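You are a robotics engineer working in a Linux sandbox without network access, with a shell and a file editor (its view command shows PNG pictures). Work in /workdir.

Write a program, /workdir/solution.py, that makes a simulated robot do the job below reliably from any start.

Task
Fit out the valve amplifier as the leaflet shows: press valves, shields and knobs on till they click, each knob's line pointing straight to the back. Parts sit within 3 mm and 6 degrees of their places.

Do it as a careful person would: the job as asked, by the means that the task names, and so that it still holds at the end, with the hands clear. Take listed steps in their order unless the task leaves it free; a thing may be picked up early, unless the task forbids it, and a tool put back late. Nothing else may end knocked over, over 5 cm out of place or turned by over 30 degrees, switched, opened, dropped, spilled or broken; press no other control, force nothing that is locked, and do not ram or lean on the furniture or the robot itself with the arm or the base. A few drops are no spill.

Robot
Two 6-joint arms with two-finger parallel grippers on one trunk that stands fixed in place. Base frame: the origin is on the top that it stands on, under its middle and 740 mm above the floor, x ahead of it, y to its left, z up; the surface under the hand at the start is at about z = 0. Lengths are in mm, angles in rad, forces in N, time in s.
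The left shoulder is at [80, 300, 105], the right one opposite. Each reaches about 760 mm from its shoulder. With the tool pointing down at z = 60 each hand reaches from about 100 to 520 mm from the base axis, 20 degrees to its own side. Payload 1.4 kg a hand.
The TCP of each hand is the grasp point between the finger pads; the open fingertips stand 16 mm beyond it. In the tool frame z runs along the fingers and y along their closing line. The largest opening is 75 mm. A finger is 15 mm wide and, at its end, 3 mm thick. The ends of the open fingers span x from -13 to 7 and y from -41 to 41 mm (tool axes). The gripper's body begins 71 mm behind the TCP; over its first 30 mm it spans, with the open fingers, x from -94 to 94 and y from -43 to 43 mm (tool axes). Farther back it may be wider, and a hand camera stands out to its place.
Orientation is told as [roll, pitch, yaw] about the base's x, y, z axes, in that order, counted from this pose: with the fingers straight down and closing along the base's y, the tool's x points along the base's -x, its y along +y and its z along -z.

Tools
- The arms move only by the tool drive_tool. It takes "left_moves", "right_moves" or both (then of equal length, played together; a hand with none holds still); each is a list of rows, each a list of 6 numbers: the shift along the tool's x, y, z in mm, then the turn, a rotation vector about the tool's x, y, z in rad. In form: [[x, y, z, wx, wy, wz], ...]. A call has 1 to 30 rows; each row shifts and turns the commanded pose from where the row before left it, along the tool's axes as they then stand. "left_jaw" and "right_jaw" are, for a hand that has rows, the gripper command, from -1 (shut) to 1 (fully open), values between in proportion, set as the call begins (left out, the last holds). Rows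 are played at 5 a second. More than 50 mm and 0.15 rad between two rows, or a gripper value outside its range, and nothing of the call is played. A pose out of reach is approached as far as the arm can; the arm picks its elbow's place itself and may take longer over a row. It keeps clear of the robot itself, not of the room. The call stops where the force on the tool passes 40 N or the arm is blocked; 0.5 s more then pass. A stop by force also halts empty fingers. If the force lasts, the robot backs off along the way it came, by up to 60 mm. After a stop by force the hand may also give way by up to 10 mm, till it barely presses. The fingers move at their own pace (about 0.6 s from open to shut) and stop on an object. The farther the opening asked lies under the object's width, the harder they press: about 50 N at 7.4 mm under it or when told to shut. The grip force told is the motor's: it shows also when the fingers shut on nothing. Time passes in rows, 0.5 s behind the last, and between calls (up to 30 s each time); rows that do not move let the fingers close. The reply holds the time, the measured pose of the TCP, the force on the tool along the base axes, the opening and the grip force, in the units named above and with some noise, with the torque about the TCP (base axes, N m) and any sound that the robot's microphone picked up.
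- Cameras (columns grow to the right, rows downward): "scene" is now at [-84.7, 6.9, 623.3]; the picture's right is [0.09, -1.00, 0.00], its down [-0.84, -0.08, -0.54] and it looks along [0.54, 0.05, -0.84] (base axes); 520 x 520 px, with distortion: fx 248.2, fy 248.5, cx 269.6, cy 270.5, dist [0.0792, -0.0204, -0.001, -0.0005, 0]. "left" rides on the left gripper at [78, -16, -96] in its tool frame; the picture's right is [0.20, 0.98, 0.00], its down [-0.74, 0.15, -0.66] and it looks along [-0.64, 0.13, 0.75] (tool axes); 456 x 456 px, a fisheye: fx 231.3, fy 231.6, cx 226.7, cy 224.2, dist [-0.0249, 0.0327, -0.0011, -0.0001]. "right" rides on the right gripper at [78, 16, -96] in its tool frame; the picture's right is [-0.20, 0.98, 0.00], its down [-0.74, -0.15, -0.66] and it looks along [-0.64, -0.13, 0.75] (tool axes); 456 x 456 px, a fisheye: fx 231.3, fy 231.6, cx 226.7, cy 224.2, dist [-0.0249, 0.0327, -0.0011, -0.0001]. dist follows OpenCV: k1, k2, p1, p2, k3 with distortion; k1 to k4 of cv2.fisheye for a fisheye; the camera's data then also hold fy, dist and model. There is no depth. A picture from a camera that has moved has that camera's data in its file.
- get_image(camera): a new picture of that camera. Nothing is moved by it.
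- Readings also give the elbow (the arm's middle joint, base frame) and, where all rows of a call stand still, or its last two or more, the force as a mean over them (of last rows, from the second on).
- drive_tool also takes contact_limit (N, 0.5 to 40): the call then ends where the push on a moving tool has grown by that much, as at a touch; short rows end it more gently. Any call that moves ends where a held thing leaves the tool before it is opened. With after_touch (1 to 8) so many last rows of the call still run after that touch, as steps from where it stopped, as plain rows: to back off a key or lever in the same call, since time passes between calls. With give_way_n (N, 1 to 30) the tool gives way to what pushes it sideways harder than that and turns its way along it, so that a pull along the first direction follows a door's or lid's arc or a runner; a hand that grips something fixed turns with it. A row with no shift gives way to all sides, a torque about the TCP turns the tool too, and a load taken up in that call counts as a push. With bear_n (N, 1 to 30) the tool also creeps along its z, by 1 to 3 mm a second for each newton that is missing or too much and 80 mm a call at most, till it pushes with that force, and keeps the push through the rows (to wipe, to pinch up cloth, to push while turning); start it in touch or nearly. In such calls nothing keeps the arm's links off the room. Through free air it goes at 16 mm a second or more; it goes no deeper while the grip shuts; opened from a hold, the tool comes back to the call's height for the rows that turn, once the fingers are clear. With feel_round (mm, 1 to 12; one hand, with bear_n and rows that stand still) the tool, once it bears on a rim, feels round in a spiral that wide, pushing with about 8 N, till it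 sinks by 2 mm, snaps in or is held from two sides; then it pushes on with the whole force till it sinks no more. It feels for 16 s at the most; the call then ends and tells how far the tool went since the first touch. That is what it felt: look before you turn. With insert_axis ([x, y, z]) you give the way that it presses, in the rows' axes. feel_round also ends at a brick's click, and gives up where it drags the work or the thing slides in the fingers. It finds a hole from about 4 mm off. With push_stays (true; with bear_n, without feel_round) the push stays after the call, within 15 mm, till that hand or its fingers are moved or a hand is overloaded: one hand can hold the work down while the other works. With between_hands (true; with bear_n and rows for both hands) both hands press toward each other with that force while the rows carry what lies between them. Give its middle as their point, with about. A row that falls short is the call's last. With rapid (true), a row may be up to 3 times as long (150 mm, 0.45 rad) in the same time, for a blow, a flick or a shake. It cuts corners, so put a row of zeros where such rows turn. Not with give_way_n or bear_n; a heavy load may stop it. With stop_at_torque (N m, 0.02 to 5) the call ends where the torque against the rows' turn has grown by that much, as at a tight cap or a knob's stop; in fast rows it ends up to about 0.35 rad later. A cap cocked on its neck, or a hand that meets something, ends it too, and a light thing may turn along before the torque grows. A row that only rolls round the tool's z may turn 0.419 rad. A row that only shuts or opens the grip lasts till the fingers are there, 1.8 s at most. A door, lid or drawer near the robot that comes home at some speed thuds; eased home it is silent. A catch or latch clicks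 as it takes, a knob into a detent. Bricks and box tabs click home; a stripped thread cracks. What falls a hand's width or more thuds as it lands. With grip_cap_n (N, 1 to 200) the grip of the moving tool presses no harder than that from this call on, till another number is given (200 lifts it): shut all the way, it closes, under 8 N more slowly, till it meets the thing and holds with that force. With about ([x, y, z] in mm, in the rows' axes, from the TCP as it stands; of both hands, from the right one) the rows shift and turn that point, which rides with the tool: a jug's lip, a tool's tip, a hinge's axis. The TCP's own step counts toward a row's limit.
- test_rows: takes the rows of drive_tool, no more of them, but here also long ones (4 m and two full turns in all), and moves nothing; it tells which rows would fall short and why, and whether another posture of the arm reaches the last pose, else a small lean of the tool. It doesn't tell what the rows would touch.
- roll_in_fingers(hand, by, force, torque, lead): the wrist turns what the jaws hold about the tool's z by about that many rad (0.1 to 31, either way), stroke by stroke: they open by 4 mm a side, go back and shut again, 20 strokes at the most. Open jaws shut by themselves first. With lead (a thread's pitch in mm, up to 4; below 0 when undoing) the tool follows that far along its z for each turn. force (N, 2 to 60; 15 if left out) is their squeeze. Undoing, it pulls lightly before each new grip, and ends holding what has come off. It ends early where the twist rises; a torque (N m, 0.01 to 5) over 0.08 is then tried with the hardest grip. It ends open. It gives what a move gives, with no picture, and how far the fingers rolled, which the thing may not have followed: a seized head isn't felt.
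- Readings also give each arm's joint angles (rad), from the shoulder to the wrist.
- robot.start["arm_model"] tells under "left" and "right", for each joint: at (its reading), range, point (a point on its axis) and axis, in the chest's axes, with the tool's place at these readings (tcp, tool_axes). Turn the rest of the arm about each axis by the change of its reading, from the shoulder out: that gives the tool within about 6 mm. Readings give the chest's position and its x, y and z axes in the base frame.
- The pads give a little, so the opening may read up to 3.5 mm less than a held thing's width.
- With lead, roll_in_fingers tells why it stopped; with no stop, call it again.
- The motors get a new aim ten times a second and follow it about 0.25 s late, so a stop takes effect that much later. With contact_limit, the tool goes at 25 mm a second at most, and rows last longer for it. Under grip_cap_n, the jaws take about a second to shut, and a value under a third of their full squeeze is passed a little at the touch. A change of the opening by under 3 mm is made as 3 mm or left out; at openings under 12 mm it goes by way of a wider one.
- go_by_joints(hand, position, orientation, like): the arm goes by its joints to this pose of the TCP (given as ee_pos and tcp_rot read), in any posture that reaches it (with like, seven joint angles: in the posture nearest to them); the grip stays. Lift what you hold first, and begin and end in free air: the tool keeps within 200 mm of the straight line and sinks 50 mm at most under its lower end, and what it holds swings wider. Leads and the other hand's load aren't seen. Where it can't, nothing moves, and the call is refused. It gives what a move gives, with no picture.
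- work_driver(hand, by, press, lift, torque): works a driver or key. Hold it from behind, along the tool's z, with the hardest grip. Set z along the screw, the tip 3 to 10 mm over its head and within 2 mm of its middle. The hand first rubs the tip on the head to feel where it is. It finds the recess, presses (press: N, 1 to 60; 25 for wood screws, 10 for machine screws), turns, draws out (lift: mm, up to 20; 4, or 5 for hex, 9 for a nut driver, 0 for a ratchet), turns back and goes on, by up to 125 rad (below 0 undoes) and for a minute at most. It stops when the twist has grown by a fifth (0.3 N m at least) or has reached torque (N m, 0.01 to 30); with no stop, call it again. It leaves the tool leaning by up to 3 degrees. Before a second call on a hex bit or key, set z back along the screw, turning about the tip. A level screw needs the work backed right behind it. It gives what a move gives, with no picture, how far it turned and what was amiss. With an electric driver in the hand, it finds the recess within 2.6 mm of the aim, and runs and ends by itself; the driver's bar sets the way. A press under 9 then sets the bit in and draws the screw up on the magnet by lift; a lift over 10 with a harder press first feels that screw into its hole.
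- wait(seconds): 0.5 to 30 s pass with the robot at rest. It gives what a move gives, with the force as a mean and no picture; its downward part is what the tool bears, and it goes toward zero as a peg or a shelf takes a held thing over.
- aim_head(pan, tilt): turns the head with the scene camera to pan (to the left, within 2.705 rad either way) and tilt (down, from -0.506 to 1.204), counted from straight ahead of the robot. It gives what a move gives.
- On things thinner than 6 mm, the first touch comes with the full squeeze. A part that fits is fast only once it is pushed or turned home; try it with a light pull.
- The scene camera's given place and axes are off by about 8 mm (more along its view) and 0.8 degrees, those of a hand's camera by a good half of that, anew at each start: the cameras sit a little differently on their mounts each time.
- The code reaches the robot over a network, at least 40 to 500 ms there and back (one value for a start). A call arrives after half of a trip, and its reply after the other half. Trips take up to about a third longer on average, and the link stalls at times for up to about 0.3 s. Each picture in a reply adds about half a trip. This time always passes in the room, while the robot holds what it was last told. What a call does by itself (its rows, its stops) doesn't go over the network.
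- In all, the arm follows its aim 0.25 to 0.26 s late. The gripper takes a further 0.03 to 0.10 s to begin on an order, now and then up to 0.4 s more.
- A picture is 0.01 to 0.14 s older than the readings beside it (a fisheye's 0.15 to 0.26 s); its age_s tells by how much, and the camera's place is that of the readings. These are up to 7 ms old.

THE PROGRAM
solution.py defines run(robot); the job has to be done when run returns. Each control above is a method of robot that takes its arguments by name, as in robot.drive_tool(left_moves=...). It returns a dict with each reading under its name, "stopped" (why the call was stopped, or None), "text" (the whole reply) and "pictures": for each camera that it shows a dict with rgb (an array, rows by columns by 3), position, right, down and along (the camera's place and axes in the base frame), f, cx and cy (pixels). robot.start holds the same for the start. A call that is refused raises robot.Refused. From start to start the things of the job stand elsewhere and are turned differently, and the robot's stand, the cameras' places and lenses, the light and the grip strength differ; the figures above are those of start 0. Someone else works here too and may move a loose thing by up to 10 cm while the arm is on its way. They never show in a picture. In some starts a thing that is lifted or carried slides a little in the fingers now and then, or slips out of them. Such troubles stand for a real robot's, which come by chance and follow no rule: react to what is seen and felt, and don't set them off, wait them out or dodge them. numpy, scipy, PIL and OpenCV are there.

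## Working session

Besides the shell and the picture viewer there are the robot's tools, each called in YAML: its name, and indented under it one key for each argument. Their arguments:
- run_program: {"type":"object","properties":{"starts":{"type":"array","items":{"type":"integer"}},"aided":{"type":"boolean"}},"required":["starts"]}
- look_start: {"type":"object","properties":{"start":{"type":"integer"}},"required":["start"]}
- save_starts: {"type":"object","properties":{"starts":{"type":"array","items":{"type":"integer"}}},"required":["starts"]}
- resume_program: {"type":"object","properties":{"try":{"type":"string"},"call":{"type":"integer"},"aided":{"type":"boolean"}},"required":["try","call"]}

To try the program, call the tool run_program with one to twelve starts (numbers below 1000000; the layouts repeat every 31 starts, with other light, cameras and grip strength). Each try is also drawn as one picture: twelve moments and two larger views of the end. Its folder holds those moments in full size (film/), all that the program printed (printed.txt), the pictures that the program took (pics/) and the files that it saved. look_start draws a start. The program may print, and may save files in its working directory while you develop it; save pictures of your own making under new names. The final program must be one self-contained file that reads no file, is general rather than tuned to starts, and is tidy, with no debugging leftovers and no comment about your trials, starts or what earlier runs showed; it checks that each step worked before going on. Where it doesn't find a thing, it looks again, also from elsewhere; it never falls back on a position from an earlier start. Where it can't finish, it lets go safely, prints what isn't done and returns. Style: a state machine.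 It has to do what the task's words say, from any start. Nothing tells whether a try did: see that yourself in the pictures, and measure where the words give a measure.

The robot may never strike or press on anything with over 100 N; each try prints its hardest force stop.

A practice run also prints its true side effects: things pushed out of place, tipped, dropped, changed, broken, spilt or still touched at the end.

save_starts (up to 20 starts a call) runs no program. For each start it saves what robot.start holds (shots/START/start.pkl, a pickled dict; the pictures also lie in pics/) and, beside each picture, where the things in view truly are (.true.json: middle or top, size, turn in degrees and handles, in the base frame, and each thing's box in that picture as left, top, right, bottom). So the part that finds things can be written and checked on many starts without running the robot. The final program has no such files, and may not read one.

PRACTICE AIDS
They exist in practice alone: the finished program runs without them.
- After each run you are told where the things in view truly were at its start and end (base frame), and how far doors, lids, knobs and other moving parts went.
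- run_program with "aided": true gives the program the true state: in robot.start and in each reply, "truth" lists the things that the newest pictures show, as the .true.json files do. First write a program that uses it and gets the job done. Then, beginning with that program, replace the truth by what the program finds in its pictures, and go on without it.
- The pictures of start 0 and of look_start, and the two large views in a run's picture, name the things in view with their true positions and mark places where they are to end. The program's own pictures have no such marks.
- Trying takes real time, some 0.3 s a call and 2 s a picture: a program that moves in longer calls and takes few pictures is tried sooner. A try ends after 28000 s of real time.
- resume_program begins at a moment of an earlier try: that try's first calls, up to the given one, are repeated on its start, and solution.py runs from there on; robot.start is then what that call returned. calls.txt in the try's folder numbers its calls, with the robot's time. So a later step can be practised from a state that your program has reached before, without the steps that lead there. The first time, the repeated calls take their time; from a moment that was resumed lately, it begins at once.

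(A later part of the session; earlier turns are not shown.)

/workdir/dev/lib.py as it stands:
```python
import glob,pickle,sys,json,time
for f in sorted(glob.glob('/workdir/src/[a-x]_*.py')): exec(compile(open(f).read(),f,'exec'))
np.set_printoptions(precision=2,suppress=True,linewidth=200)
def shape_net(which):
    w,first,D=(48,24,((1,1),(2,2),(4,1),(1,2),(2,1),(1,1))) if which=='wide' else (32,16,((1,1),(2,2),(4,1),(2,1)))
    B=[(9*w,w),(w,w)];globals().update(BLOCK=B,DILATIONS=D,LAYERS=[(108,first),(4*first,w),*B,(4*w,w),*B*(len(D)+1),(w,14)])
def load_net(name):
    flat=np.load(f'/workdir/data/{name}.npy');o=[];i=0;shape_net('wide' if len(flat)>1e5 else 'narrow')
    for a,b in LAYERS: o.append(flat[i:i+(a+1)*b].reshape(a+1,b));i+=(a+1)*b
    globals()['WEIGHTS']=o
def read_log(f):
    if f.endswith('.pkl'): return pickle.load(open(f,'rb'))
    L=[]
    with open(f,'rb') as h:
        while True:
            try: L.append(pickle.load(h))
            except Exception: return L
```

```bash
cd /workdir && tail -3 data/net3.log; ps aux | grep train.py | head -3; wc -l src/*.py; ls runs | tail -5; ls dev; df -h /workdir | tail -1; free -m
```

```text
22091 14074.443863638662
100 11s ce 0.279 err 1.31 pooled [1.   1.5  1.13 1.65]
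agent     9860  0.0  0.0   4324  2664 ?        S    02:22   0:00 grep train.py
   238 src/a_geometry.py
   212 src/b_amp.py
   173 src/c_space.py
   256 src/d_arm.py
   105 src/e_parts.py
   232 src/f_sight.py
   134 src/f_table.py
   196 src/g_plan.py
   540 src/h_job.py
  1334 src/w_weights.py
  3420 total
026_start141
026_start147
026_start148
026_start150
026_start153
amp.py
base.py
cal.pkl
cal1.py
cal2.py
collect.py
ed.py
embed.py
flip.py
flips.txt
lab0.py
label_all.sh
labels.py
labels0.py
layouts.py
lib.py
map.pkl
map0.pkl
meas.py
mk_layouts.py
mkmap.py
mkmap2.py
mkmap3.py
names.py
notes.sh
p_knobs.py
p_marks.py
p_q.py
p_seq.py
p_shield.py
pack.py
pics1.pkl
print.b64
show.py
spy.py
stiff.py
t_cal.py
t_ext.py
t_find.py
t_fric.py
t_held.py
t_hold.py
t_id.py
t_insp.py
t_line.py
t_line2.py
t_line3.py
t_plan.py
t_post.py
t_scale.py
t_self.py
t_self2.py
train.py
train_v0.py
truth.py
v_al.py
v_knob.py
v_lab.py
v_seq.py
v_tracks.py
vis.py
x1.py
x2.py
x3.py
x4.py
x_common.py
/dev/vda        252G  6.2G   75G   8% /
               total        used        free      shared  buff/cache   available
Mem:            3984         723        2438          14        1065        3261
Swap:              0           0           0
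```

```bash
cd /workdir && cat src/h_job.py | sed -n 1,520p
```

```text
# ---------------------------------------------------------------- the job

SPIRAL = [np.zeros(3)] + [turn(2, k * 2.4) @ EX * 0.72 * np.sqrt(k + 2.5) for k in range(15)]
SEARCH = SPIRAL[:1] * 2 + SPIRAL[:10]
MOST_TRIES, MOST_ROUNDS, MOST_SETBACKS = 12, 70, 80


class Job:
    """The state machine: each state is a method that does one step, checks it, and gives the next state."""

    def __init__(self, robot):
        self.robot, self.ear, self.rng, self.arms, self.table = robot, Ear(), np.random.default_rng(0), [], None
        self.seats, self.part, self.plan, self.hold, self.watcher = [], None, None, None, None
        self.reaching, self.reviewed, self.last_seen, self.posts, self.refitted = False, False, {}, [], []
        self.rounds = self.searches = self.mishaps = self.misses = 0

    def run(self):
        state, setbacks = self.start, 0
        while state and setbacks < MOST_SETBACKS:
            try:
                state = state()
            except (Setback, self.robot.Refused) as setback:
                print(f'Setback in {state.__name__}: {setback}')
                state, setbacks = self.recover, setbacks + 1
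        self.finish()

    # -------- moving

    @property
    def held(self):
        """The part in the fingers, in the tool's frame."""
        return self.hold and self.hold.aimed

    def other(self, arm):
        return self.arms[arm is self.arms[0]]

    def obstacles(self, arm, but=None):
        return self.table.solids(but) + self.other(arm).solids()

    def space(self, arm, avoid=(), opening=None):
        load = self.held.balls() if self.hold and arm is self.plan.arm else None
        return Space(arm, [*self.obstacles(arm), *avoid], opening, load)

    def go(self, arm, q, avoid=(), **options):
        space = self.space(arm, avoid, options.get('opening'))
        for _ in range(3):
            way = space.route(arm.q, q, self.rng)
            if way is not None and arm.can_follow(way):
                return arm.glide(way, **options)
        raise NoWay(f'there is no clear way for the {arm.name} arm')

    def make_room(self, arm):
        """A short move to where an arm has more room."""
        steps, space = self.rng.normal(size=(300, 6)), self.space(arm)
        steps *= self.rng.uniform(25, 70, (300, 1)) / travel(steps)[:, None]
        room = np.array([space.clearances(arm.q + fraction * steps).clip(max=25) for fraction in (0, 0.15, 0.4, 0.7, 1)])
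        worth = np.where((room > room[0].clip(max=10) - 1).all((0, 2)), room[-1].sum(1) - steps[:, 1:3].sum(1), -np.inf)
        if worth.max() > -np.inf:
            with suppress(NoWay):
                arm.follow([arm.q, arm.q + steps[worth.argmax()]], pace=12)

    def park(self, *arms, avoid=()):
        for arm in arms:
            if travel(arm.q - arm.rest) > 25:
                try:
                    self.go(arm, arm.rest, avoid)
                except NoWay:
                    self.make_room(self.other(arm))
                    self.make_room(arm)
                    self.go(arm, arm.rest)
            if arm.opening < 70:
                arm.grip(75)

    def let_go(self):
        """Opens the fingers and draws them back, as far as that way is clear."""
        arm, self.hold = self.plan.arm, None
        arm.grip(self.plan.opening)
        way = arm.line(backed(arm.T))
        room = self.space(arm).clearances(np.array(way))[:, 1:]
        self.reaching, clear = False, np.cumprod((room > room[0].clip(max=0) - 3).all(1)).sum()
        if clear > 1:
            arm.follow(way[:clear], pace=12)

    def lay_down(self):
        """Lowers the held part till it touches something, and lets go."""
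        arm, part = self.plan.arm, self.held.changed(self.plan.arm.T)
        self.last_seen[part.kind] = part.centre
        with suppress(Setback):
            arm.follow(arm.line(moved(arm.T, (self.table.ground(part.centre) - part.ends[:, 2].min()) * EZ)), contact_limit=12)
        self.let_go()

    # -------- looking

    def views_of(self, target, count, part=None, distance=(130, 200), steepness=0.4, avoid=(), earlier=()):
        """Pictures of a target, or the part there, from directions that differ from each other and from earlier ones."""
        views = []
        for arm in sorted(self.arms, key=lambda arm: norm(arm.cal.base[:3, 3] - target)):
            if len(views) < count:
                self.park(self.other(arm), avoid=avoid)
                shunned = [*avoid, part.solid()] if part else avoid
                q, eyes = viewpoints(arm, self.obstacles(arm, part), target, self.rng, distance, steepness, shunned)
                towards, left = unit(eyes - target), np.ones(len(q), bool)
                while len(views) < count and left.any() and (~left).sum() < count + 4:
                    variety = np.min([left * 0.9] + [norm(towards - unit(v.eye - target)) for v in (*earlier, *views)], 0)
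                    best = np.where(left, variety + 0.3 * towards[:, 2] - travel(q - arm.q) / 2500, -np.inf).argmax()
                    left[best] = False
                    with suppress(NoWay):
                        self.go(arm, q[best], avoid)
                        views.append(arm.look())
        return views

    def scan(self, tiles, focus):
        """Gives views till each tile has been seen from two sides, first those near the focus."""
        targets = np.array([tile + (self.table.ground(tile) + 25) * EZ for tile in tiles])
        seen, last, views = np.zeros(len(tiles)), np.zeros((len(tiles), 3)), []
        while seen.min() < 2:
            k = np.where(seen < 2, norm(targets - focus), np.inf).argmin()
            target = (targets[k] + targets[(seen < 2) & (norm(targets - targets[k]) < 170)].mean(0)) / 2
            seen[k] += 0.5
            for view in self.views_of(target, 1, None, (170, 240), 0.65, UNSEEN, views):
                towards = unit(view.eye - targets)
                shown = (norm(targets - view.eye) < 285) & (towards[:, 2] > 0.55) & (norm(towards - last) > 0.35) & \
                    view.inside(view.project(targets), 45) & unhidden(view.eye, targets, self.table.solids() + [view.hand])
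                seen[shown], last[shown] = np.floor(seen[shown]) + 1, towards[shown]
                views.append(view)
                yield view

    def post_watcher(self):
        """Takes the free arm to where its camera sees the held part over its seat, unlike all cameras before."""
        plan, arm, watcher, kind = self.plan, self.plan.arm, self.other(self.plan.arm), self.held.kind
        foot, low = plan.seat.ends[0] + (kind.entry + 7) * EZ, moved(self.goal_tool(), (kind.entry + 7) * EZ)
        home = arm.readings_for(self.goal_tool())
        leading = home + arm.push_lead(home, foot, min(arm.push_limit(home, foot), HARDEST_PUSH))
        taken = [solid for q in (arm.q, home, leading, arm.readings_for(backed(low))) for solid in arm.solids(q, plan.opening, 21)]
        around = [solid for solid in self.table.solids() if solid.distance(foot) > 2] + arm.solids(arm.readings_for(low), margin=0)
        known = [unit(apply(low, arm.cal.mount[:3, 3]) - foot), *self.posts]
        for q, direction in watching_posts(watcher, self.table.solids(), taken, around, self.held.changed(low), known, self.rng):
            with suppress(NoWay):
                self.go(watcher, q)
                self.watcher, self.posts = watcher, self.posts + [direction]
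                return

    def check_place(self):
        """The part is where the hand is going; small differences are taken over."""
        part, view = self.plan.part, self.plan.arm.look()
        seen, support = refined(part, [view], (0.7, 0.7, 0.01 if part.tilt < 5 * DEG else 5, 6, 6, 1))
        if support.sum() > 0.15 and norm(seen.ends - part.ends).max() < 11:
            part.T = seen.T
        elif part.tries % 3:
            raise Setback(f'the {part.kind.name} is not where it was')

    def look_after(self, part, views):
        """Takes over small moves of a part that the views happen to show; tells whether it is still there."""
        seen, support = self.table.settled(part, self.table.plain_views(part, views))
        if np.sort(support)[:-1].sum() > 0.6:
            part.T = seen.T
        return not len(support) or support.max() > 0.1

    def lose(self, part):
        print(f'A {part.kind.name} is not where it was.')
        (self.table.fitted if part in SEATS else self.table.loose).remove(part)
        self.last_seen[part.kind], self.searches = part.centre, 0

    def unfit(self, seat, part):
        self.table.fitted.remove(seat)
        self.table.loose.append(part)
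        self.refitted.append(seat)

    def mind_valve(self, shield):
        """A pop under a shield may have come from the valve, which can't be seen there; then both count as loose."""
        if self.ear.popped and shield.kind is SHIELD:
            for seat in [seat for seat in self.table.fitted if seat.blocks(shield)]:
                self.unfit(seat, Part(seat.kind, seat.T))

    def verify(self, seat, views):
        """Takes a part off the list of the fitted ones if the views show that it isn't home."""
        part, support = refined(seat, views, (4, 4, 0.01, 1.5, 1.5, 5))
        if support.sum() > 0.9 and part.ends[0, 2] > seat.ends[0, 2] + 4:
            print(f'A {seat.kind.name} is not home.')
            self.unfit(seat, part)
        elif len(self.table.plain_views(seat, views)) > 1 and support.max() < 0.1:
            self.lose(seat)
        elif seat.kind is KNOB and self.refitted.count(seat) < 3:
            knob, worth = with_line(part, views)
            if worth > 0.5 and knob.T[0, 0] < np.cos(4.5 * DEG):
                print("A knob's line does not point to the back.")
                self.unfit(seat, knob)

    # -------- the held part

    def holds(self):
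        return -6 < self.plan.arm.opening - self.plan.grip.width < 8

    def measure_held(self, watched=False, pushing=False):
        """Looks at how the part sits in the fingers; gives the part in the world."""
        own, outside = self.plan.arm.look(pushing), self.watcher.look() if watched and self.watcher else None
        if not self.holds():
            raise Setback(f'the {self.held.kind.name} has slipped from the fingers')
        if pushing:
            self.hold.loosen(3, 1.2)
        if self.plan.grip is self.held.kind.across:
            self.hold.see(own, outside, len(self.posts))
        return self.held.changed(own.tool)

    def goal_tool(self):
        """The pose of the tool, near the planned one, that brings the part as it is now held to the goal."""
        goal, R = self.plan.goal, self.plan.goal_tool[:3, :3]
        if self.plan.seat and self.held.kind is KNOB:
            return goal.T @ inv(self.held.T)
        R = swing(R @ self.held.axis, goal.axis) @ R
        return pose(R, goal.ends[0] - R @ self.held.ends[0])

    def over_valve(self):
        """Whether the hand holds a shield that is well down over the valve of its seat."""
        if self.held.kind is not SHIELD or not self.plan.seat:
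            return False
        offset = apply(self.plan.arm.T, self.held.ends[0]) - self.plan.seat.ends[0]
        return norm(offset[:2]) < 8 and offset[2] < 42

    def twist_to(self, T):
        """How far the tool has to turn to take the pose T; it must be able to."""
        arm = self.plan.arm
        twist = norm(rotvec(T[:3, :3] @ arm.T[:3, :3].T))
        if twist > (16 if self.over_valve() else 25) * DEG or joint_margin(arm.readings_for(self.goal_tool())) < 0.03:
            raise Setback(f'the {self.held.kind.name} has turned in the fingers')
        return twist

    # -------- states

    def start(self):
        picture = self.robot.start['pictures']['scene']
        for pan, tilt in ((0, 1.0), (0.3, 0.9), (-0.3, 0.9), (0, 0.7)):
            world = locate_amplifier(View(picture, given_pose(picture)))
            if world is not None:
                self.table, self.arms = Table(world), [Arm(self.robot, self.ear, name, world) for name in SIDE]
                return self.calibrate
            self.robot.aim_head(pan=pan, tilt=tilt)
            picture = self.robot.get_image(camera='scene')['pictures']['scene']
        return None

    def calibrate(self):
        """Each arm looks at the print on the deck from a dozen postures that differ as much as they can."""
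        for arm in self.arms:
            self.park(*self.arms, avoid=UNSEEN)
            q, _ = viewpoints(arm, self.obstacles(arm), np.array([-25, 0, DECK + 20]), self.rng, (180, 250), 0.55, UNSEEN)
            visited = [arm.q]
            while len(arm.cal.samples) < 12 and len(visited) < min(25, len(q)):
                visited.append(q[(norm(q[:, None] - visited).min(1) * (len(visited) > 1) - 0.15 * norm(q - arm.q)).argmax()])
                with suppress(NoWay):
                    self.go(arm, visited[-1], UNSEEN)
                    arm.look()
            if len(arm.cal.samples) < 12:
                raise Setback(f'the {arm.name} camera does not find the print')
        return self.survey

    def survey(self):
        """Looks at the table on both sides of the amplifier, for the boards and the parts."""
        table = self.table
        views = [view for side in (-1, 1) for view in self.scan(TILES[side * TILES[:, 1] > 200], [165, 440 * side, 0])]
        table.boards = {side: T for side in (-1, 1) if (T := locate_board(views, side)) is not None}
        if len(table.boards) < 2:
            raise Setback('the boards are not both in sight')
        table.find_parts([find for view in views for find in table.finds_in(view)], views)
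        return self.choose

    def search(self):
        """Looks for parts that are lacking, from where one was last seen outwards."""
        table, views, finds = self.table, [], []
        self.searches += 1
        kind = next(kind for kind in KINDS if table.lacking(kind))
        for view in self.scan(TILES, self.last_seen.get(kind, [0, -295 if kind in (SHIELD, KNOB) else 295, 0])):
            views.append(view)
            finds += table.finds_in(view)
            table.find_parts(finds, views, len(views) > 12)
            if not table.lacking(kind):
                self.searches = 0
                break
        return self.choose

    def choose(self):
        """Takes up the first of the leaflet's steps that isn't done, with a part that is in its way or easy to take."""
        table, self.plan, self.watcher, self.posts = self.table, None, None, []
        self.seats = next(filter(None, ([seat for seat in step if seat not in table.fitted] for step in STEPS)), [])
        self.rounds += 1
        if self.ear.popped or not self.seats and not self.reviewed:
            return self.review
        if not self.seats or self.rounds > MOST_ROUNDS:
            return None
        parts = [part for part in table.loose if part.kind is not self.seats[0].kind and any(map(part.blocks, self.seats))] or \
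            [part for part in table.loose if part.kind is self.seats[0].kind]
        if table.lacking(*KINDS) and self.searches < (1 if parts else 4):
            return self.search
        if all(part.tries >= MOST_TRIES for part in parts):
            return None
        self.part = min(parts, key=lambda part: part.tries - 3 * any(map(part.blocks, self.seats)) + 0.5 * part.tilt)
        self.part.tries += 1
        return self.inspect

    def inspect(self):
        """A close look at the chosen part from several sides, till it is clear how it lies; and at its neighbours."""
        part, table, views = self.part, self.table, []
        steepness = 0.75 if part.kind is KNOB and part.tilt < 45 * DEG else 0.4
        for count in (2 if part.tilt < 5 * DEG else 3, 2, 2):
            views += self.views_of(part.centre, count, part, steepness=steepness, earlier=views)
            seen, support, lead = table.any_way_up(part, views)
            seen, worth = with_line(seen, views) if part.kind is KNOB else (seen, 1)
            if lead > (1.0 if seen.tilt < 1 * DEG else 1.6) and (worth > 0.5 or seen.tilt > 45 * DEG) or \
                    support.sum() < 0.15 and len(table.plain_views(part, views)) > 1:
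                break
        if np.sort(support)[:-1].sum() < 0.35:
            table.mistaken.append(part)
            self.lose(part)
            return self.choose
        part.T = (seen if part.kind is KNOB else Part(part.kind, np.eye(4)).placed(seen.centre, seen.axis)).T
        gone = [other for other in table.loose if 12 < norm(other.centre - part.centre) < 140 and not self.look_after(other, views)]
        for other in gone * (part.tries < 3):
            self.lose(other)
        return self.choose if gone and part.tries < 3 else self.make_plan

    def make_plan(self):
        """Straight to a seat, or over a resting place: always so for a part that is only in the way, or whose line is hidden."""
        part, table, kind, planners = self.part, self.table, self.part.kind, []
        free = [seat for seat in SEATS if seat.kind is kind and seat not in table.fitted]
        seats = [seat for seat in free if part.stands_at(seat)] or \
            [seat for seat in free if not any(other.blocks(seat) for other in table.loose if other is not part)] or free
        aside = kind is not self.seats[0].kind or kind is KNOB and part.tilt > 45 * DEG
        obstacles = {arm: table.solids(part) + self.other(arm).solids(self.other(arm).rest, 75) for arm in self.arms}
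        for grip, play, count in [(kind.across, 13, 40), (kind.across, 7, 80), (kind.by_ends, 13, 80)][:3 if kind.by_ends else 2]:
            planners.append(Planner(table, obstacles, part, grip, grip.width + play, self.rng))
            plans = [] if aside else [planners[-1].direct(seats, part)]
            if aside or plans[0].cost > (99 if part.stands_at(seats[0]) else 16 + 8 * part.tries):
                plans.append(planners[-1].by_way_of_rest(planners[0], seats, count))
            self.plan = min((plan for plan in plans if plan and plan.cost < np.inf), key=lambda plan: plan.cost, default=None)
            if self.plan:
                return self.pick
        raise Setback(f'no grasp reaches the {kind.name}')

    def pick(self):
        plan, arm, part = self.plan, self.plan.arm, self.plan.part
        self.park(self.other(arm))
        self.go(arm, arm.readings_for(backed(part.T @ plan.grasp)), opening=plan.opening)
        self.check_place()
        arm.settle(backed(part.T @ plan.grasp), 4)
        self.reaching = True
        arm.follow(arm.line(part.T @ plan.grasp), pace=12)
        self.check_place()
        arm.settle(part.T @ plan.grasp, 2.5)
        arm.aim(np.zeros(3), (part.T @ plan.grasp)[:3, 3], within=1.0, tries=3)
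        arm.grip(0, plan.grip.force)
        if not self.holds():
            raise Setback(f'the fingers closed to {arm.opening:.0f} mm on the {part.kind.name}')
        self.hold, self.misses, self.mishaps = Hold(part.changed(inv(arm.T))), 0, 0
        self.table.loose.remove(part)
        if plan.seat and part.stands_at(plan.seat) and part.kind is not KNOB and part.tries < 4:
            self.post_watcher()
            on_rim = self.measure_held(True).ends[0, 2] > plan.seat.ends[0, 2] + part.kind.sunk - 1
            return self.align if part.kind is SHIELD and on_rim else self.press
        return self.lift

    def lift(self):
        arm, part = self.plan.arm, self.measure_held()
        self.park(self.other(arm))
        self.watcher, self.posts = None, []
        clear = [seat.ends[0, 2] + part.kind.lift + 6 for seat in SEATS if part.stands_at(seat)]
        arm.follow(arm.line(moved(arm.T, (max(clear[0] - part.ends[0, 2], 2) if clear else 26) * EZ)), pace=8)
        self.measure_held()
        return self.carry

    def carry(self):
        plan, arm = self.plan, self.plan.arm
        planner = Planner(self.table, {arm: self.obstacles(arm)}, plan.part, plan.grip, plan.opening, self.rng)
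        goals = chain([plan.goal] * (self.mishaps < 3), islice(planner.resting_places(arm), 200), [plan.part])
        self.plan = plan = planner.onward(plan, inv(self.held.T), goals) or plan
        self.go(arm, arm.readings_for(moved(self.goal_tool(), (plan.part.kind.lift + 12 if plan.seat else 24) * EZ)))
        if not plan.seat:
            return self.put_down
        self.misses = 0
        self.post_watcher()
        return self.line_up

    def line_up(self):
        """Brings the part straight above its seat; a shield must be well centred before it goes down over its valve."""
        arm, seat, kind = self.plan.arm, self.plan.seat, self.held.kind
        for attempt in range(6):
            self.measure_held(True)
            above = moved(self.goal_tool(), kind.lift * EZ)
            twist, offset = self.twist_to(above), apply(arm.T, self.held.ends[0]) - seat.ends[0] - kind.lift * EZ
            if twist < 2.5 * DEG and norm(offset[:2]) < 2 + 0.2 * attempt:
                return self.align
            arm.follow(arm.line(above), pace=6)
            if kind is not SHIELD:
                return self.align
            arm.aim(self.held.ends[0], seat.ends[0] + kind.lift * EZ, within=0.8, tries=3)
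        raise Setback(f'the {kind.name} does not come to rest above its seat')

    def align(self):
        """Brings the foot to where the shoulder alone lowers it into the mouth of the seat."""
        arm, kind = self.plan.arm, self.held.kind
        shift = kind.entry * EZ + SEARCH[self.misses]
        mouth = self.plan.seat.ends[0] + shift
        for attempt in range(8):
            foot = self.held.ends[0]
            hover, height = arm.raised(moved(self.goal_tool(), shift), foot, 7), (apply(arm.T, foot) - mouth)[2]
            if attempt > 2 and height > 18:
                raise Setback(f'the {kind.name} is held up above its seat')
            if self.twist_to(hover) > (1.5 + 0.25 * attempt) * DEG or not 3 < height < 12:
                arm.follow(arm.line(hover), pace=6)
            elif attempt and norm(arm.wrist_step(foot, mouth)[1]) < (1.5 if kind is SHIELD else 0.45) + 0.07 * attempt:
                break
            arm.aim(foot, mouth, tries=4 if kind is SHIELD else 10)
            self.measure_held(True)
        if norm(arm.wrist_step(self.held.ends[0], mouth)[1]) > 3:
            raise Setback(f'the {kind.name} does not come to the mouth of its seat')
        return self.feel if kind is SHIELD else self.press

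    def feel(self):
        """Lowers a shield lightly at one spot after another, till it sinks past the rim of its socket."""
        arm, foot, home = self.plan.arm, self.held.ends[0], self.plan.seat.ends[0]
        rim, self.ear.clicked = home[2] + SHIELD.entry - 0.5, False
        for shift in SPIRAL:
            arm.aim(foot, home + SHIELD.entry * EZ + shift, tries=4)
            arm.sink(foot, home[2] - 2)
            rim = max(rim, reached := apply(arm.T, foot)[2])
            if rim > home[2] + SHIELD.entry + 6:
                raise Setback('the shield is held up above its seat')
            if reached < rim - 2.8:
                return self.press
            arm.sink(foot, rim + 5)
        return self.retry

    def press(self):
        """Tries lightly whether the part has found its way in, then pushes harder and harder till it clicks."""
        arm, seat, kind, foot = self.plan.arm, self.plan.seat, self.held.kind, self.held.ends[0]
        level, goal, self.ear.clicked = seat.ends[0, 2], self.goal_tool(), False
        limit = min(arm.push_limit(arm.readings_for(goal), seat.ends[0]), HARDEST_PUSH, kind.snap + 8)
        trial = min(kind.trial, limit)
        arm.sink(foot, min(level + kind.entry - (6 if kind is KNOB else 3), apply(arm.T, foot)[2] - 1))
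        arm.push_till_click(goal, foot, (trial / 2, trial) if trial else ())
        if not self.ear.clicked:
            inside = self.measure_held(True, True).ends[0, 2] < level + kind.sunk
            if not inside and not self.ear.clicked and not self.misses % 2:
                return self.retry
            if inside and kind is KNOB:
                goal = self.goal_tool()
                arm.follow(arm.line(moved(goal, 2 * EZ)), pace=5)
        arm.push_till_click(goal, foot, np.linspace(trial, limit, int((limit - trial) / 4) + 2)[1:])
        weak = kind.least - 1 < limit < kind.snap > kind.least
        stands = not self.ear.clicked and weak and (kind is SHIELD or self.measure_held(True, True).ends[0, 2] < level + kind.sunk - 2)
        return self.release if self.ear.clicked else self.leave if stands else self.retry

    def retry(self):
        """Lifts the part for a try a little to the side; one that stays down at its seat is fast already."""
        arm, seat, kind = self.plan.arm, self.plan.seat, self.held.kind
        self.misses += 1
        arm.relax()
        if self.ear.clicked:
            return self.release
        arm.sink(self.held.ends[0], seat.ends[0, 2] + kind.entry + 7)
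        if self.misses % 4 == 2 or kind is SHIELD:
            self.post_watcher()
        if self.measure_held(True, True).ends[0, 2] < seat.ends[0, 2] + 2:
            return self.release
        if self.misses == (3 if kind is SHIELD else len(SEARCH)):
            raise Setback(f'the {kind.name} does not find its way in')
        return self.align

    def release(self):
        arm, seat = self.plan.arm, self.plan.seat
        self.table.fitted.append(seat)
        self.hold, self.reviewed = None, False
        arm.relax()
        self.let_go()
        self.verify(seat, [arm.look()] + ([self.watcher.look()] if self.watcher else []))
        self.mind_valve(seat)
        return self.choose

    def leave(self):
        """This grasp can't press the part home; it stays standing in its seat, to be taken again from above."""
        self.table.loose.append(Part(self.held.kind, moved(self.plan.seat.T, 5 * EZ), self.plan.part.tries // 2))
        self.hold = None
        self.plan.arm.relax()
        self.let_go()
        self.mind_valve(self.plan.seat)
        return self.choose

    def put_down(self):
        arm = self.plan.arm
        self.measure_held()
        self.twist_to(self.goal_tool())
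        arm.settle(moved(self.goal_tool(), 20 * EZ), 6)
        arm.follow(arm.line(moved(self.goal_tool(), -1.5 * EZ)), pace=6)
        self.table.loose.append(Part(self.held.kind, arm.T @ self.held.T, self.plan.part.tries))
        self.let_go()
        return self.choose

    def review(self):
        """Looks at all that is fitted and not hidden under a shield."""
        views = [view for y in (70, -70) for view in self.views_of(np.array([-40, y, DECK + 20]), 2, None, (150, 210), 0.75)]
        self.reviewed, self.ear.popped = True, False
        for seat in list(self.table.fitted):
            if not any(other.kind is SHIELD and other is not seat and other.blocks(seat) for other in self.table.fitted + self.table.loose):
                self.verify(seat, views)
        return self.choose

    def recover(self):
        """After a setback the hand comes clear, with the part if it still holds it."""
        if not self.table:
            return None
        if self.hold:
            self.mishaps += 1
            with suppress(Setback):
                self.plan.arm.relax()
            if self.holds() and self.mishaps < 6:
                self.hold.loosen(5, 2)
                return self.leave if self.over_valve() else self.lift
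            self.last_seen[self.held.kind], self.searches = apply(self.plan.arm.T, self.held.centre), 0
            if self.holds():
                self.lay_down()
```

```bash
cd /workdir && sed -n 520,560p src/h_job.py; cat src/g_plan.py src/e_parts.py
```

```text
                self.lay_down()
        if self.reaching:
            self.reaching = False
            self.let_go()
        if any(len(arm.cal.samples) < 12 for arm in self.arms):
            return self.calibrate
        return self.choose if len(self.table.boards) == 2 else self.survey

    def finish(self):
        with suppress(Setback, self.robot.Refused):
            if self.hold:
                self.lay_down()
        for arm in self.arms * 2:
            with suppress(Setback, self.robot.Refused):
                self.park(arm)
        undone = [seat.kind.name for seat in SEATS if not self.table or seat not in self.table.fitted]
        print('Not fitted: ' + ', '.join(undone) if undone else 'All valves, shields and knobs are fitted.')


def run(robot):
    Job(robot).run()


# ---------------------------------------------------------------- planning

BACK_OFF = 48.0
HARDEST_PUSH = 34.0
COST_OF_REGRASP = 9.0


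def backed(T, distance=BACK_OFF):
    return T @ pose(p=-distance * EZ)


def room_at(space, tool, lift):
    """For tool poses (n, 4, 4): about the least room in mm, up to 9, while the hand comes, goes and lifts."""
    least, left = np.full(len(tool), 9.0), np.arange(len(tool))
    for T in (tool, backed(tool), moved(tool, lift * EZ), backed(tool, 20), moved(tool, lift / 2 * EZ)):
        if len(left):
            q = space.arm.readings_for(T[left])
            hand, room = space.gaps(q)
            hand = (hand + 3 * (space.hand[:, 3] < 3.2)).min(1)
            least[left] = np.min([least[left], 100 * (joint_margin(q) - 0.04), hand, room], 0)
            left = left[least[left] > 0]
    return least


class Plan:
    """An arm takes a part with a grasp (the tool in the part's frame) to a goal, its seat or a resting place."""

    def __init__(self, planner, cost, arm, grasp, goal, goal_grasp):
        self.part, self.grip, self.opening = planner.part, planner.grip, planner.opening
        self.cost, self.arm, self.grasp = cost, arm, grasp
        self.goal, self.goal_tool, self.seat = goal, goal.T @ goal_grasp, goal if goal in SEATS else None


class Costs:
    """What it costs an arm to hold a part at a place, for lack of room and, at a seat, of strength; by grasp and spin.

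    The values take the room for granted until a grasp has been checked."""

    def __init__(self, space, place, grasps, least_push):
        self.space, self.place, self.grasps, self.checked = space, place, grasps, np.zeros(len(grasps), bool)
        arm, kind, tool = space.arm, place.kind, place.T @ grasps
        bulk = space.hand[space.hand[:, 3] > 12]
        able = (tool[..., 2, 2] < 0) & ((tool[..., 2, :3] @ bulk[:, :3].T - bulk[:, 3]).min(-1) + tool[..., 2, 3] > 0)
        q = solve_joints(inv(arm.cal.base) @ tool[able])
        costs = np.where(joint_margin(q) > 0, 1.4, np.inf)
        if place in SEATS:
            q, foot = arm.readings_for(tool[able][costs < np.inf]), place.ends[0]
            limit, leads = arm.push_limit(q, foot), np.abs(arm.push_lead(q, foot, kind.snap)[:, 3:]).clip(max=0.25)
            costs[costs < np.inf] += np.where(limit < least_push, np.inf, COST_OF_REGRASP * (limit < kind.snap + 2)) \
                + 8 * leads.sum(1) + 10 * (0.3 - joint_margin(q)).clip(0)
        self.values = np.full(able.shape, np.inf, np.float32)
        self.values[able] = costs

    def check(self, rows):
        new = np.zeros_like(self.checked)
        new[rows] = ~self.checked[rows]
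        new, self.checked = new[:, None] & (self.values < np.inf), self.checked | new
        room = room_at(self.space, self.place.T @ self.grasps[new], self.place.kind.lift if self.place in SEATS else 24)
        self.values[new] += np.where(room > 0, 14 / (room.clip(0) + 1) - 1.4, np.inf)


class Planner:
    """Plans for one part, taken with a grip whose fingers are that far open; each arm has a list of obstacles."""

    def __init__(self, table, obstacles, part, grip, opening, rng):
        self.table, self.part, self.kind, self.grip, self.opening, self.rng = table, part, part.kind, grip, opening, rng
        self.spaces, self.known = {arm: Space(arm, solids, opening) for arm, solids in obstacles.items()}, {}
        self.liking = grip.costs[:, None] + rng.uniform(0, 2 * max(part.tries - 2, 0), grip.grasps.shape[:2])

    def costs(self, arm, place):
        if (arm, place) not in self.known:
            least = self.kind.snap if self.part.stands_at(place) else self.kind.least + 1
            self.known[arm, place] = Costs(self.spaces[arm], place, self.grip.grasps, least)
        return self.known[arm, place]

    def leg(self, arm, part, goal, checked=True):
        """The best plan with one grasp at both places. The spin is kept for a knob's seat and for a part that is there."""
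        start, end = self.costs(arm, part), self.costs(arm, goal)
        keyed = goal in SEATS and (self.kind is KNOB or part.stands_at(goal))
        fixed = self.liking + np.where(self.grip.fitting | (goal not in SEATS), 0, np.inf)[:, None]
        while True:
            total = fixed + start.values + (end.values if keyed else end.values.min(1, keepdims=True))
            best = total.min(1).argsort()[:12]
            grasp, spin = best[0], total[best[0]].argmin()
            if not checked or total[grasp, spin] == np.inf or start.checked[grasp] and end.checked[grasp]:
                grasps, cost = self.grip.grasps[grasp], total[grasp, spin] + norm(part.centre - arm.cal.base[:3, 3]) / 100
                return Plan(self, cost, arm, grasps[spin], goal, grasps[spin if keyed else end.values[grasp].argmin()])
            start.check(best)
            end.check(best[(start.values[best] < np.inf).any(1)])

    def direct(self, seats, part, checked=True):
        """The best plan to one of the seats, of which the first are preferred."""
        plans = [(self.leg(arm, part, seat, checked), k) for k, seat in enumerate(seats) for arm in self.spaces]
        return min(plans, key=lambda pair: pair[0].cost + 2 * pair[1])[0]

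    def resting_places(self, arm):
        """Free places within easy reach, with the part upright if it can stand, else lying."""
        kind, rng, things = self.kind, self.rng, self.table.things(self.part)
        tilts = {SHIELD: [0, 0, 0], KNOB: [0, 0, 30 * DEG, 40 * DEG]}.get(kind, []) + [kind.lying]
        for _ in range(3000):
            spot = arm.cal.base[:3, 3] * [1, 1, 0] + turn(2, rng.uniform(-1.1, 1.1)) @ [rng.uniform(220, 420), 0, 0]
            tilt = rng.choice(tilts)
            height = self.table.ground(spot) + kind.radius * np.sin(tilt)
            place = Part(kind, pose(turn(2, rng.uniform(-np.pi, np.pi)) @ turn(1, tilt), spot + height * EZ))
            if height < DECK and self.table.has_room_for(place, things):
                yield place

    def by_way_of_rest(self, then, seats, count):
        """The first leg of the best way over a resting place, with the cost of the whole; the planner then plans the second."""
        def way(arm, place, checked):
            first = self.leg(arm, self.part, place, checked)
            if first.cost < np.inf:
                first.cost += min(then.direct(seats, place, checked).cost, 60 + 10 * place.tilt + norm(place.centre) / 50) - 4
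            for planner in (self, then):
                planner.known = {key: costs for key, costs in planner.known.items() if key[1] is not place}
            return first

        for arm in self.spaces:
            self.costs(arm, self.part).check(slice(None))
        arms = [arm for arm in self.spaces if (self.costs(arm, self.part).values < np.inf).any()]
        hopes = [way(arm, place, False) for arm in arms for place in islice(self.resting_places(arm), count)]
        best = None
        for k, hope in enumerate(sorted(hopes, key=lambda plan: plan.cost)):
            if hope.cost + 2 + 0.4 * k < (best.cost if best else np.inf):
                plan = way(hope.arm, hope.goal, True)
                best = min(plan, best or plan, key=lambda plan: plan.cost)
        return best

    def onward(self, plan, grasp, goals):
        """The plan anew for the part as it is now held, to the first of the goals that it can be brought to; or None."""
        for goal in goals:
            grasps = (SPINS[:1] if self.kind is KNOB and goal in SEATS else SPINS) @ grasp
            likeness = ((goal.T @ grasps)[:, :3, :3] * plan.goal_tool[:3, :3]).sum((1, 2))
            costs = Costs(self.spaces[plan.arm], goal, grasps[None], self.kind.least - 1)
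            costs.check([0])
            costs = costs.values[0] + 6 * np.sqrt((3 - likeness).clip(0))
            if costs.min() < np.inf:
                return Plan(self, costs.min(), plan.arm, grasp, goal, grasps[costs.argmin()])
        return None


def viewpoints(arm, obstacles, target, rng, distance, steepness, avoid=(), count=6000, askew=0.25):
    """Joint angles and camera places from which an arm sees a target unhidden, ahead of its fingers or askew of there."""
    up = rng.uniform(steepness, 1, count)
    towards = (turn(2, rng.uniform(-np.pi, np.pi, count)) @ np.stack([np.sqrt(1 - up ** 2), 0 * up, up], 1)[..., None])[..., 0]
    eyes = target + towards * rng.uniform(*distance, (count, 1))
    axes = frame_along(-towards, rng.normal(size=(count, 3)))
    axes = axes @ turn(1, rng.uniform(-askew, askew, count)) @ turn(0, -rng.uniform(0.3, 0.35 + askew, count))
    tool = pose(axes, eyes) @ inv(arm.cal.mount)
    kept = np.flatnonzero(joint_margin(solve_joints(inv(arm.cal.base) @ tool)) > 0.12)[:count // 10]
    if not len(kept):
        return np.zeros((0, 6)), np.zeros((0, 3))
    q, eyes = arm.readings_for(tool[kept]), eyes[kept]
    clear = (Space(arm, [*obstacles, *avoid]).clearances(q).min(1) > 22) & unhidden(eyes, target, obstacles)
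    return q[clear], eyes[clear]


def ahead(cameras, point):
    """Whether cameras (n, 4, 4) have a point well inside their picture, and clear of their own fingers."""
    local = ((point - cameras[:, :3, 3])[:, None] @ cameras[:, :3, :3])[:, 0]
    across, down = unit(local[:, :2]).T * np.arctan2(norm(local[:, :2]), local[:, 2])
    return (np.maximum(np.abs(across), np.abs(down)) < 0.9) & (np.hypot(across, down) < 1.0) & (down < -0.2)


def watching_posts(arm, solids, taken, around, part, known, rng):
    """Joint angles and directions from which an arm sees a part and the print best, unlike the known directions.

    The arm keeps clear of the solids and of the room that is taken; what stands around may hide the part."""
    space, foot = Space(arm, [*solids, *taken]), part.ends[0]

    def worth(q):
        free, value = space.clearances(q).min(1) > 22, np.zeros(len(q))
        if free.any():
            cameras = arm.cal.frames(q[free])[:, 6] @ arm.cal.mount
            eyes = cameras[:, :3, 3]
            shown = sum(share * ahead(cameras, point) * unhidden(eyes, point, around, 0.06) for share, point in
                        zip((4, 2, 1, 1), foot + np.outer((0.05, 0.3, 0.6, 0.9), part.ends[1] - foot)))
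            lettering = sum(ahead(cameras, point) * unhidden(eyes, point, around)
                            for point in PATCHES[::2, :3] * [1, 1, 0] + (DECK + 3) * EZ)
            towards = unit(eyes - foot)
            novelty = np.min([norm(np.cross(towards, other)) for other in known], 0)
            value[free] = (shown + 0.5) * (lettering.clip(max=8) + 0.1) * novelty / norm(eyes - foot).clip(150) * \
                np.sqrt(norm(towards[:, :2]) * towards[:, 2].clip(0.01, 0.55))
        return value

    q = viewpoints(arm, solids, foot, rng, (200, 380), 0.25, taken, 24000, 0.5)[0]
    if len(q):
        q = q[np.argsort(-worth(q))[:6]]
        for reach in np.geomspace(0.15, 0.04, 7):
            steps = rng.normal(size=(len(q), 40, 6)) * reach * [0.5, 0.7, 0.7, 1.2, 1, 1.5] * (np.arange(40) > 0)[:, None]
            values = worth((q[:, None] + steps).reshape(-1, 6)).reshape(len(q), -1)
            q = q + steps[np.arange(len(q)), values.argmax(1)]
        q = q[np.argsort(-values.max(1))]
    return zip(q, unit((arm.cal.frames(q)[:, 6] @ arm.cal.mount)[:, :3, 3] - foot))


# ---------------------------------------------------------------- the parts

SPINS = pose(turn(2, np.arange(0, 360, 10) * DEG))


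class Grip:
    """Grasps of one width, as poses of the tool in a part's frame, with what they cost and whether they suit a seat."""

    def __init__(self, width, force, grasps, costs, fitting):
        self.width, self.force, self.grasps, self.costs, self.fitting = width, force, SPINS @ grasps[:, None], costs, fitting


def grip_across(width, heights):
    """A grasp suits a seat if the fingers stay above the foot and the hand's camera does not see the part end on."""
    height, tilt, depth = (g.ravel() for g in np.meshgrid(heights, np.arange(-180, 180, 7.5) * DEG, (0, 6, 11)))
    end_on = np.abs(np.sin(tilt + 38 * DEG)) < 0.45
    return Grip(width, 50, pose(tool_axes(0, tilt), height[:, None] * EZ) @ pose(p=3 * EX - depth[:, None] * EZ),
                0.15 * depth + 0.08 * np.abs(height - heights[0]) + 3 * np.square(tilt - 0.1).clip(max=1) + 3 * end_on,
                (height - (16 - depth) * np.cos(tilt) - 7.5 * np.abs(np.sin(tilt)) > 5.4) & (np.abs(tilt) < 68 * DEG) & ~end_on)


def grip_by_ends(length):
    side, depth = (g.ravel() for g in np.meshgrid((-1, 1), (5, 8, 11)))
    return Grip(length, 12, pose(turn(0, side * np.pi / 2), length / 2 * EZ) @ pose(p=2 * EX - depth[:, None] * EZ),
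                0.15 * depth, side == 0)


class Kind:
    """A kind of part. Its frame sits in its foot, with z along its axis and, on a knob, x along its line.

    width is what the fingers meet at the given heights. Above its seat, the foot is carried at lift and lands on a
    rim at entry; if it has found its way in, the trial push takes it below sunk. A push of snap takes it home, and after
    one of least it stands well enough to be let go and taken again. On its side, it rests at the tilt lying."""

    def __init__(self, name, length, radius, width, heights, levels, pushes, lying=90):
        self.name, self.length, self.radius, self.lying = name, length, radius, lying * DEG
        (self.lift, self.entry, self.sunk), (self.trial, self.least, self.snap) = levels, pushes
        self.across, self.by_ends = grip_across(width, heights), grip_by_ends(length) if length < 68 else None


RECTIFIER = Kind('rectifier', 89, 19, 37, (52, 58), (22, 11, 10), (12, 15, 26))
POWER = Kind('power valve', 85, 16, 29.5, (56, 48, 66), (22, 11, 10), (12, 15, 26))
PREAMP = Kind('preamp valve', 58, 10.5, 21, (36, 28, 44, 20), (18, 7.5, 6.5), (17, 20, 20))
SHIELD = Kind('shield', 62, 14, 28, (44, 32, 53, 18), (66, 6, 4.5), (9, 0, 25))
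KNOB = Kind('knob', 18, 13.5, 21, (11.5, 13.5, 15.5), (24, 13, 11), (0, 22, 22), 98)
KINDS = [RECTIFIER, POWER, PREAMP, SHIELD, KNOB]


class Part:
    def __init__(self, kind, T, tries=0):
        self.kind, self.T, self.tries = kind, T, tries

    @property
    def axis(self):
        return self.T[:3, 2]

    @property
    def ends(self):
        return apply(self.T, [[0, 0, 0], [0, 0, self.kind.length]])

    @property
    def centre(self):
        return self.ends.mean(0)

    @property
    def tilt(self):
        return np.arccos(np.clip(self.T[2, 2], -1, 1))

    def placed(self, centre, axis):
        R = swing(self.axis, axis) @ self.T[:3, :3] if self.axis @ axis > -0.99 else frame_along(axis)
        return Part(self.kind, pose(R, centre - self.kind.length / 2 * axis))

    def changed(self, change):
        return Part(self.kind, change @ self.T)

    def spun(self, angle):
        return Part(self.kind, self.T @ pose(turn(2, angle)))

    def flipped(self):
        return Part(self.kind, self.T @ pose(turn(0, np.pi), self.kind.length * EZ))

    def stands_at(self, seat):
        return self.kind is seat.kind and self.tilt < 15 * DEG and norm((self.ends[0] - seat.ends[0])[:2]) < 6

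    def solid(self):
        return Rod(*self.ends, self.kind.radius)

    def blocks(self, seat):
        return self.solid().distance(seat.balls()[:, :3]).min() < seat.kind.radius

    def balls(self):
        r, length = self.kind.radius, self.kind.length
        return np.column_stack([apply(self.T, np.outer(np.linspace(0.6 * r, length - 0.6 * r, 5), EZ)), [r] * 5])


def seats(kind, places, height):
    return [Part(kind, pose(p=[x, y, DECK + height])) for x, y, _ in places]


# The leaflet's steps; within each, the seats that are farthest from the parts come first.
STEPS = [seats(RECTIFIER, LARGE_SOCKETS[:1], 0.5), seats(POWER, LARGE_SOCKETS[:0:-1], 0.5),
         seats(PREAMP, SMALL_SOCKETS[::-1], 0), seats(SHIELD, SMALL_SOCKETS, 1), seats(KNOB, SHAFTS, 2)]
SEATS = [seat for step in STEPS for seat in step]
```

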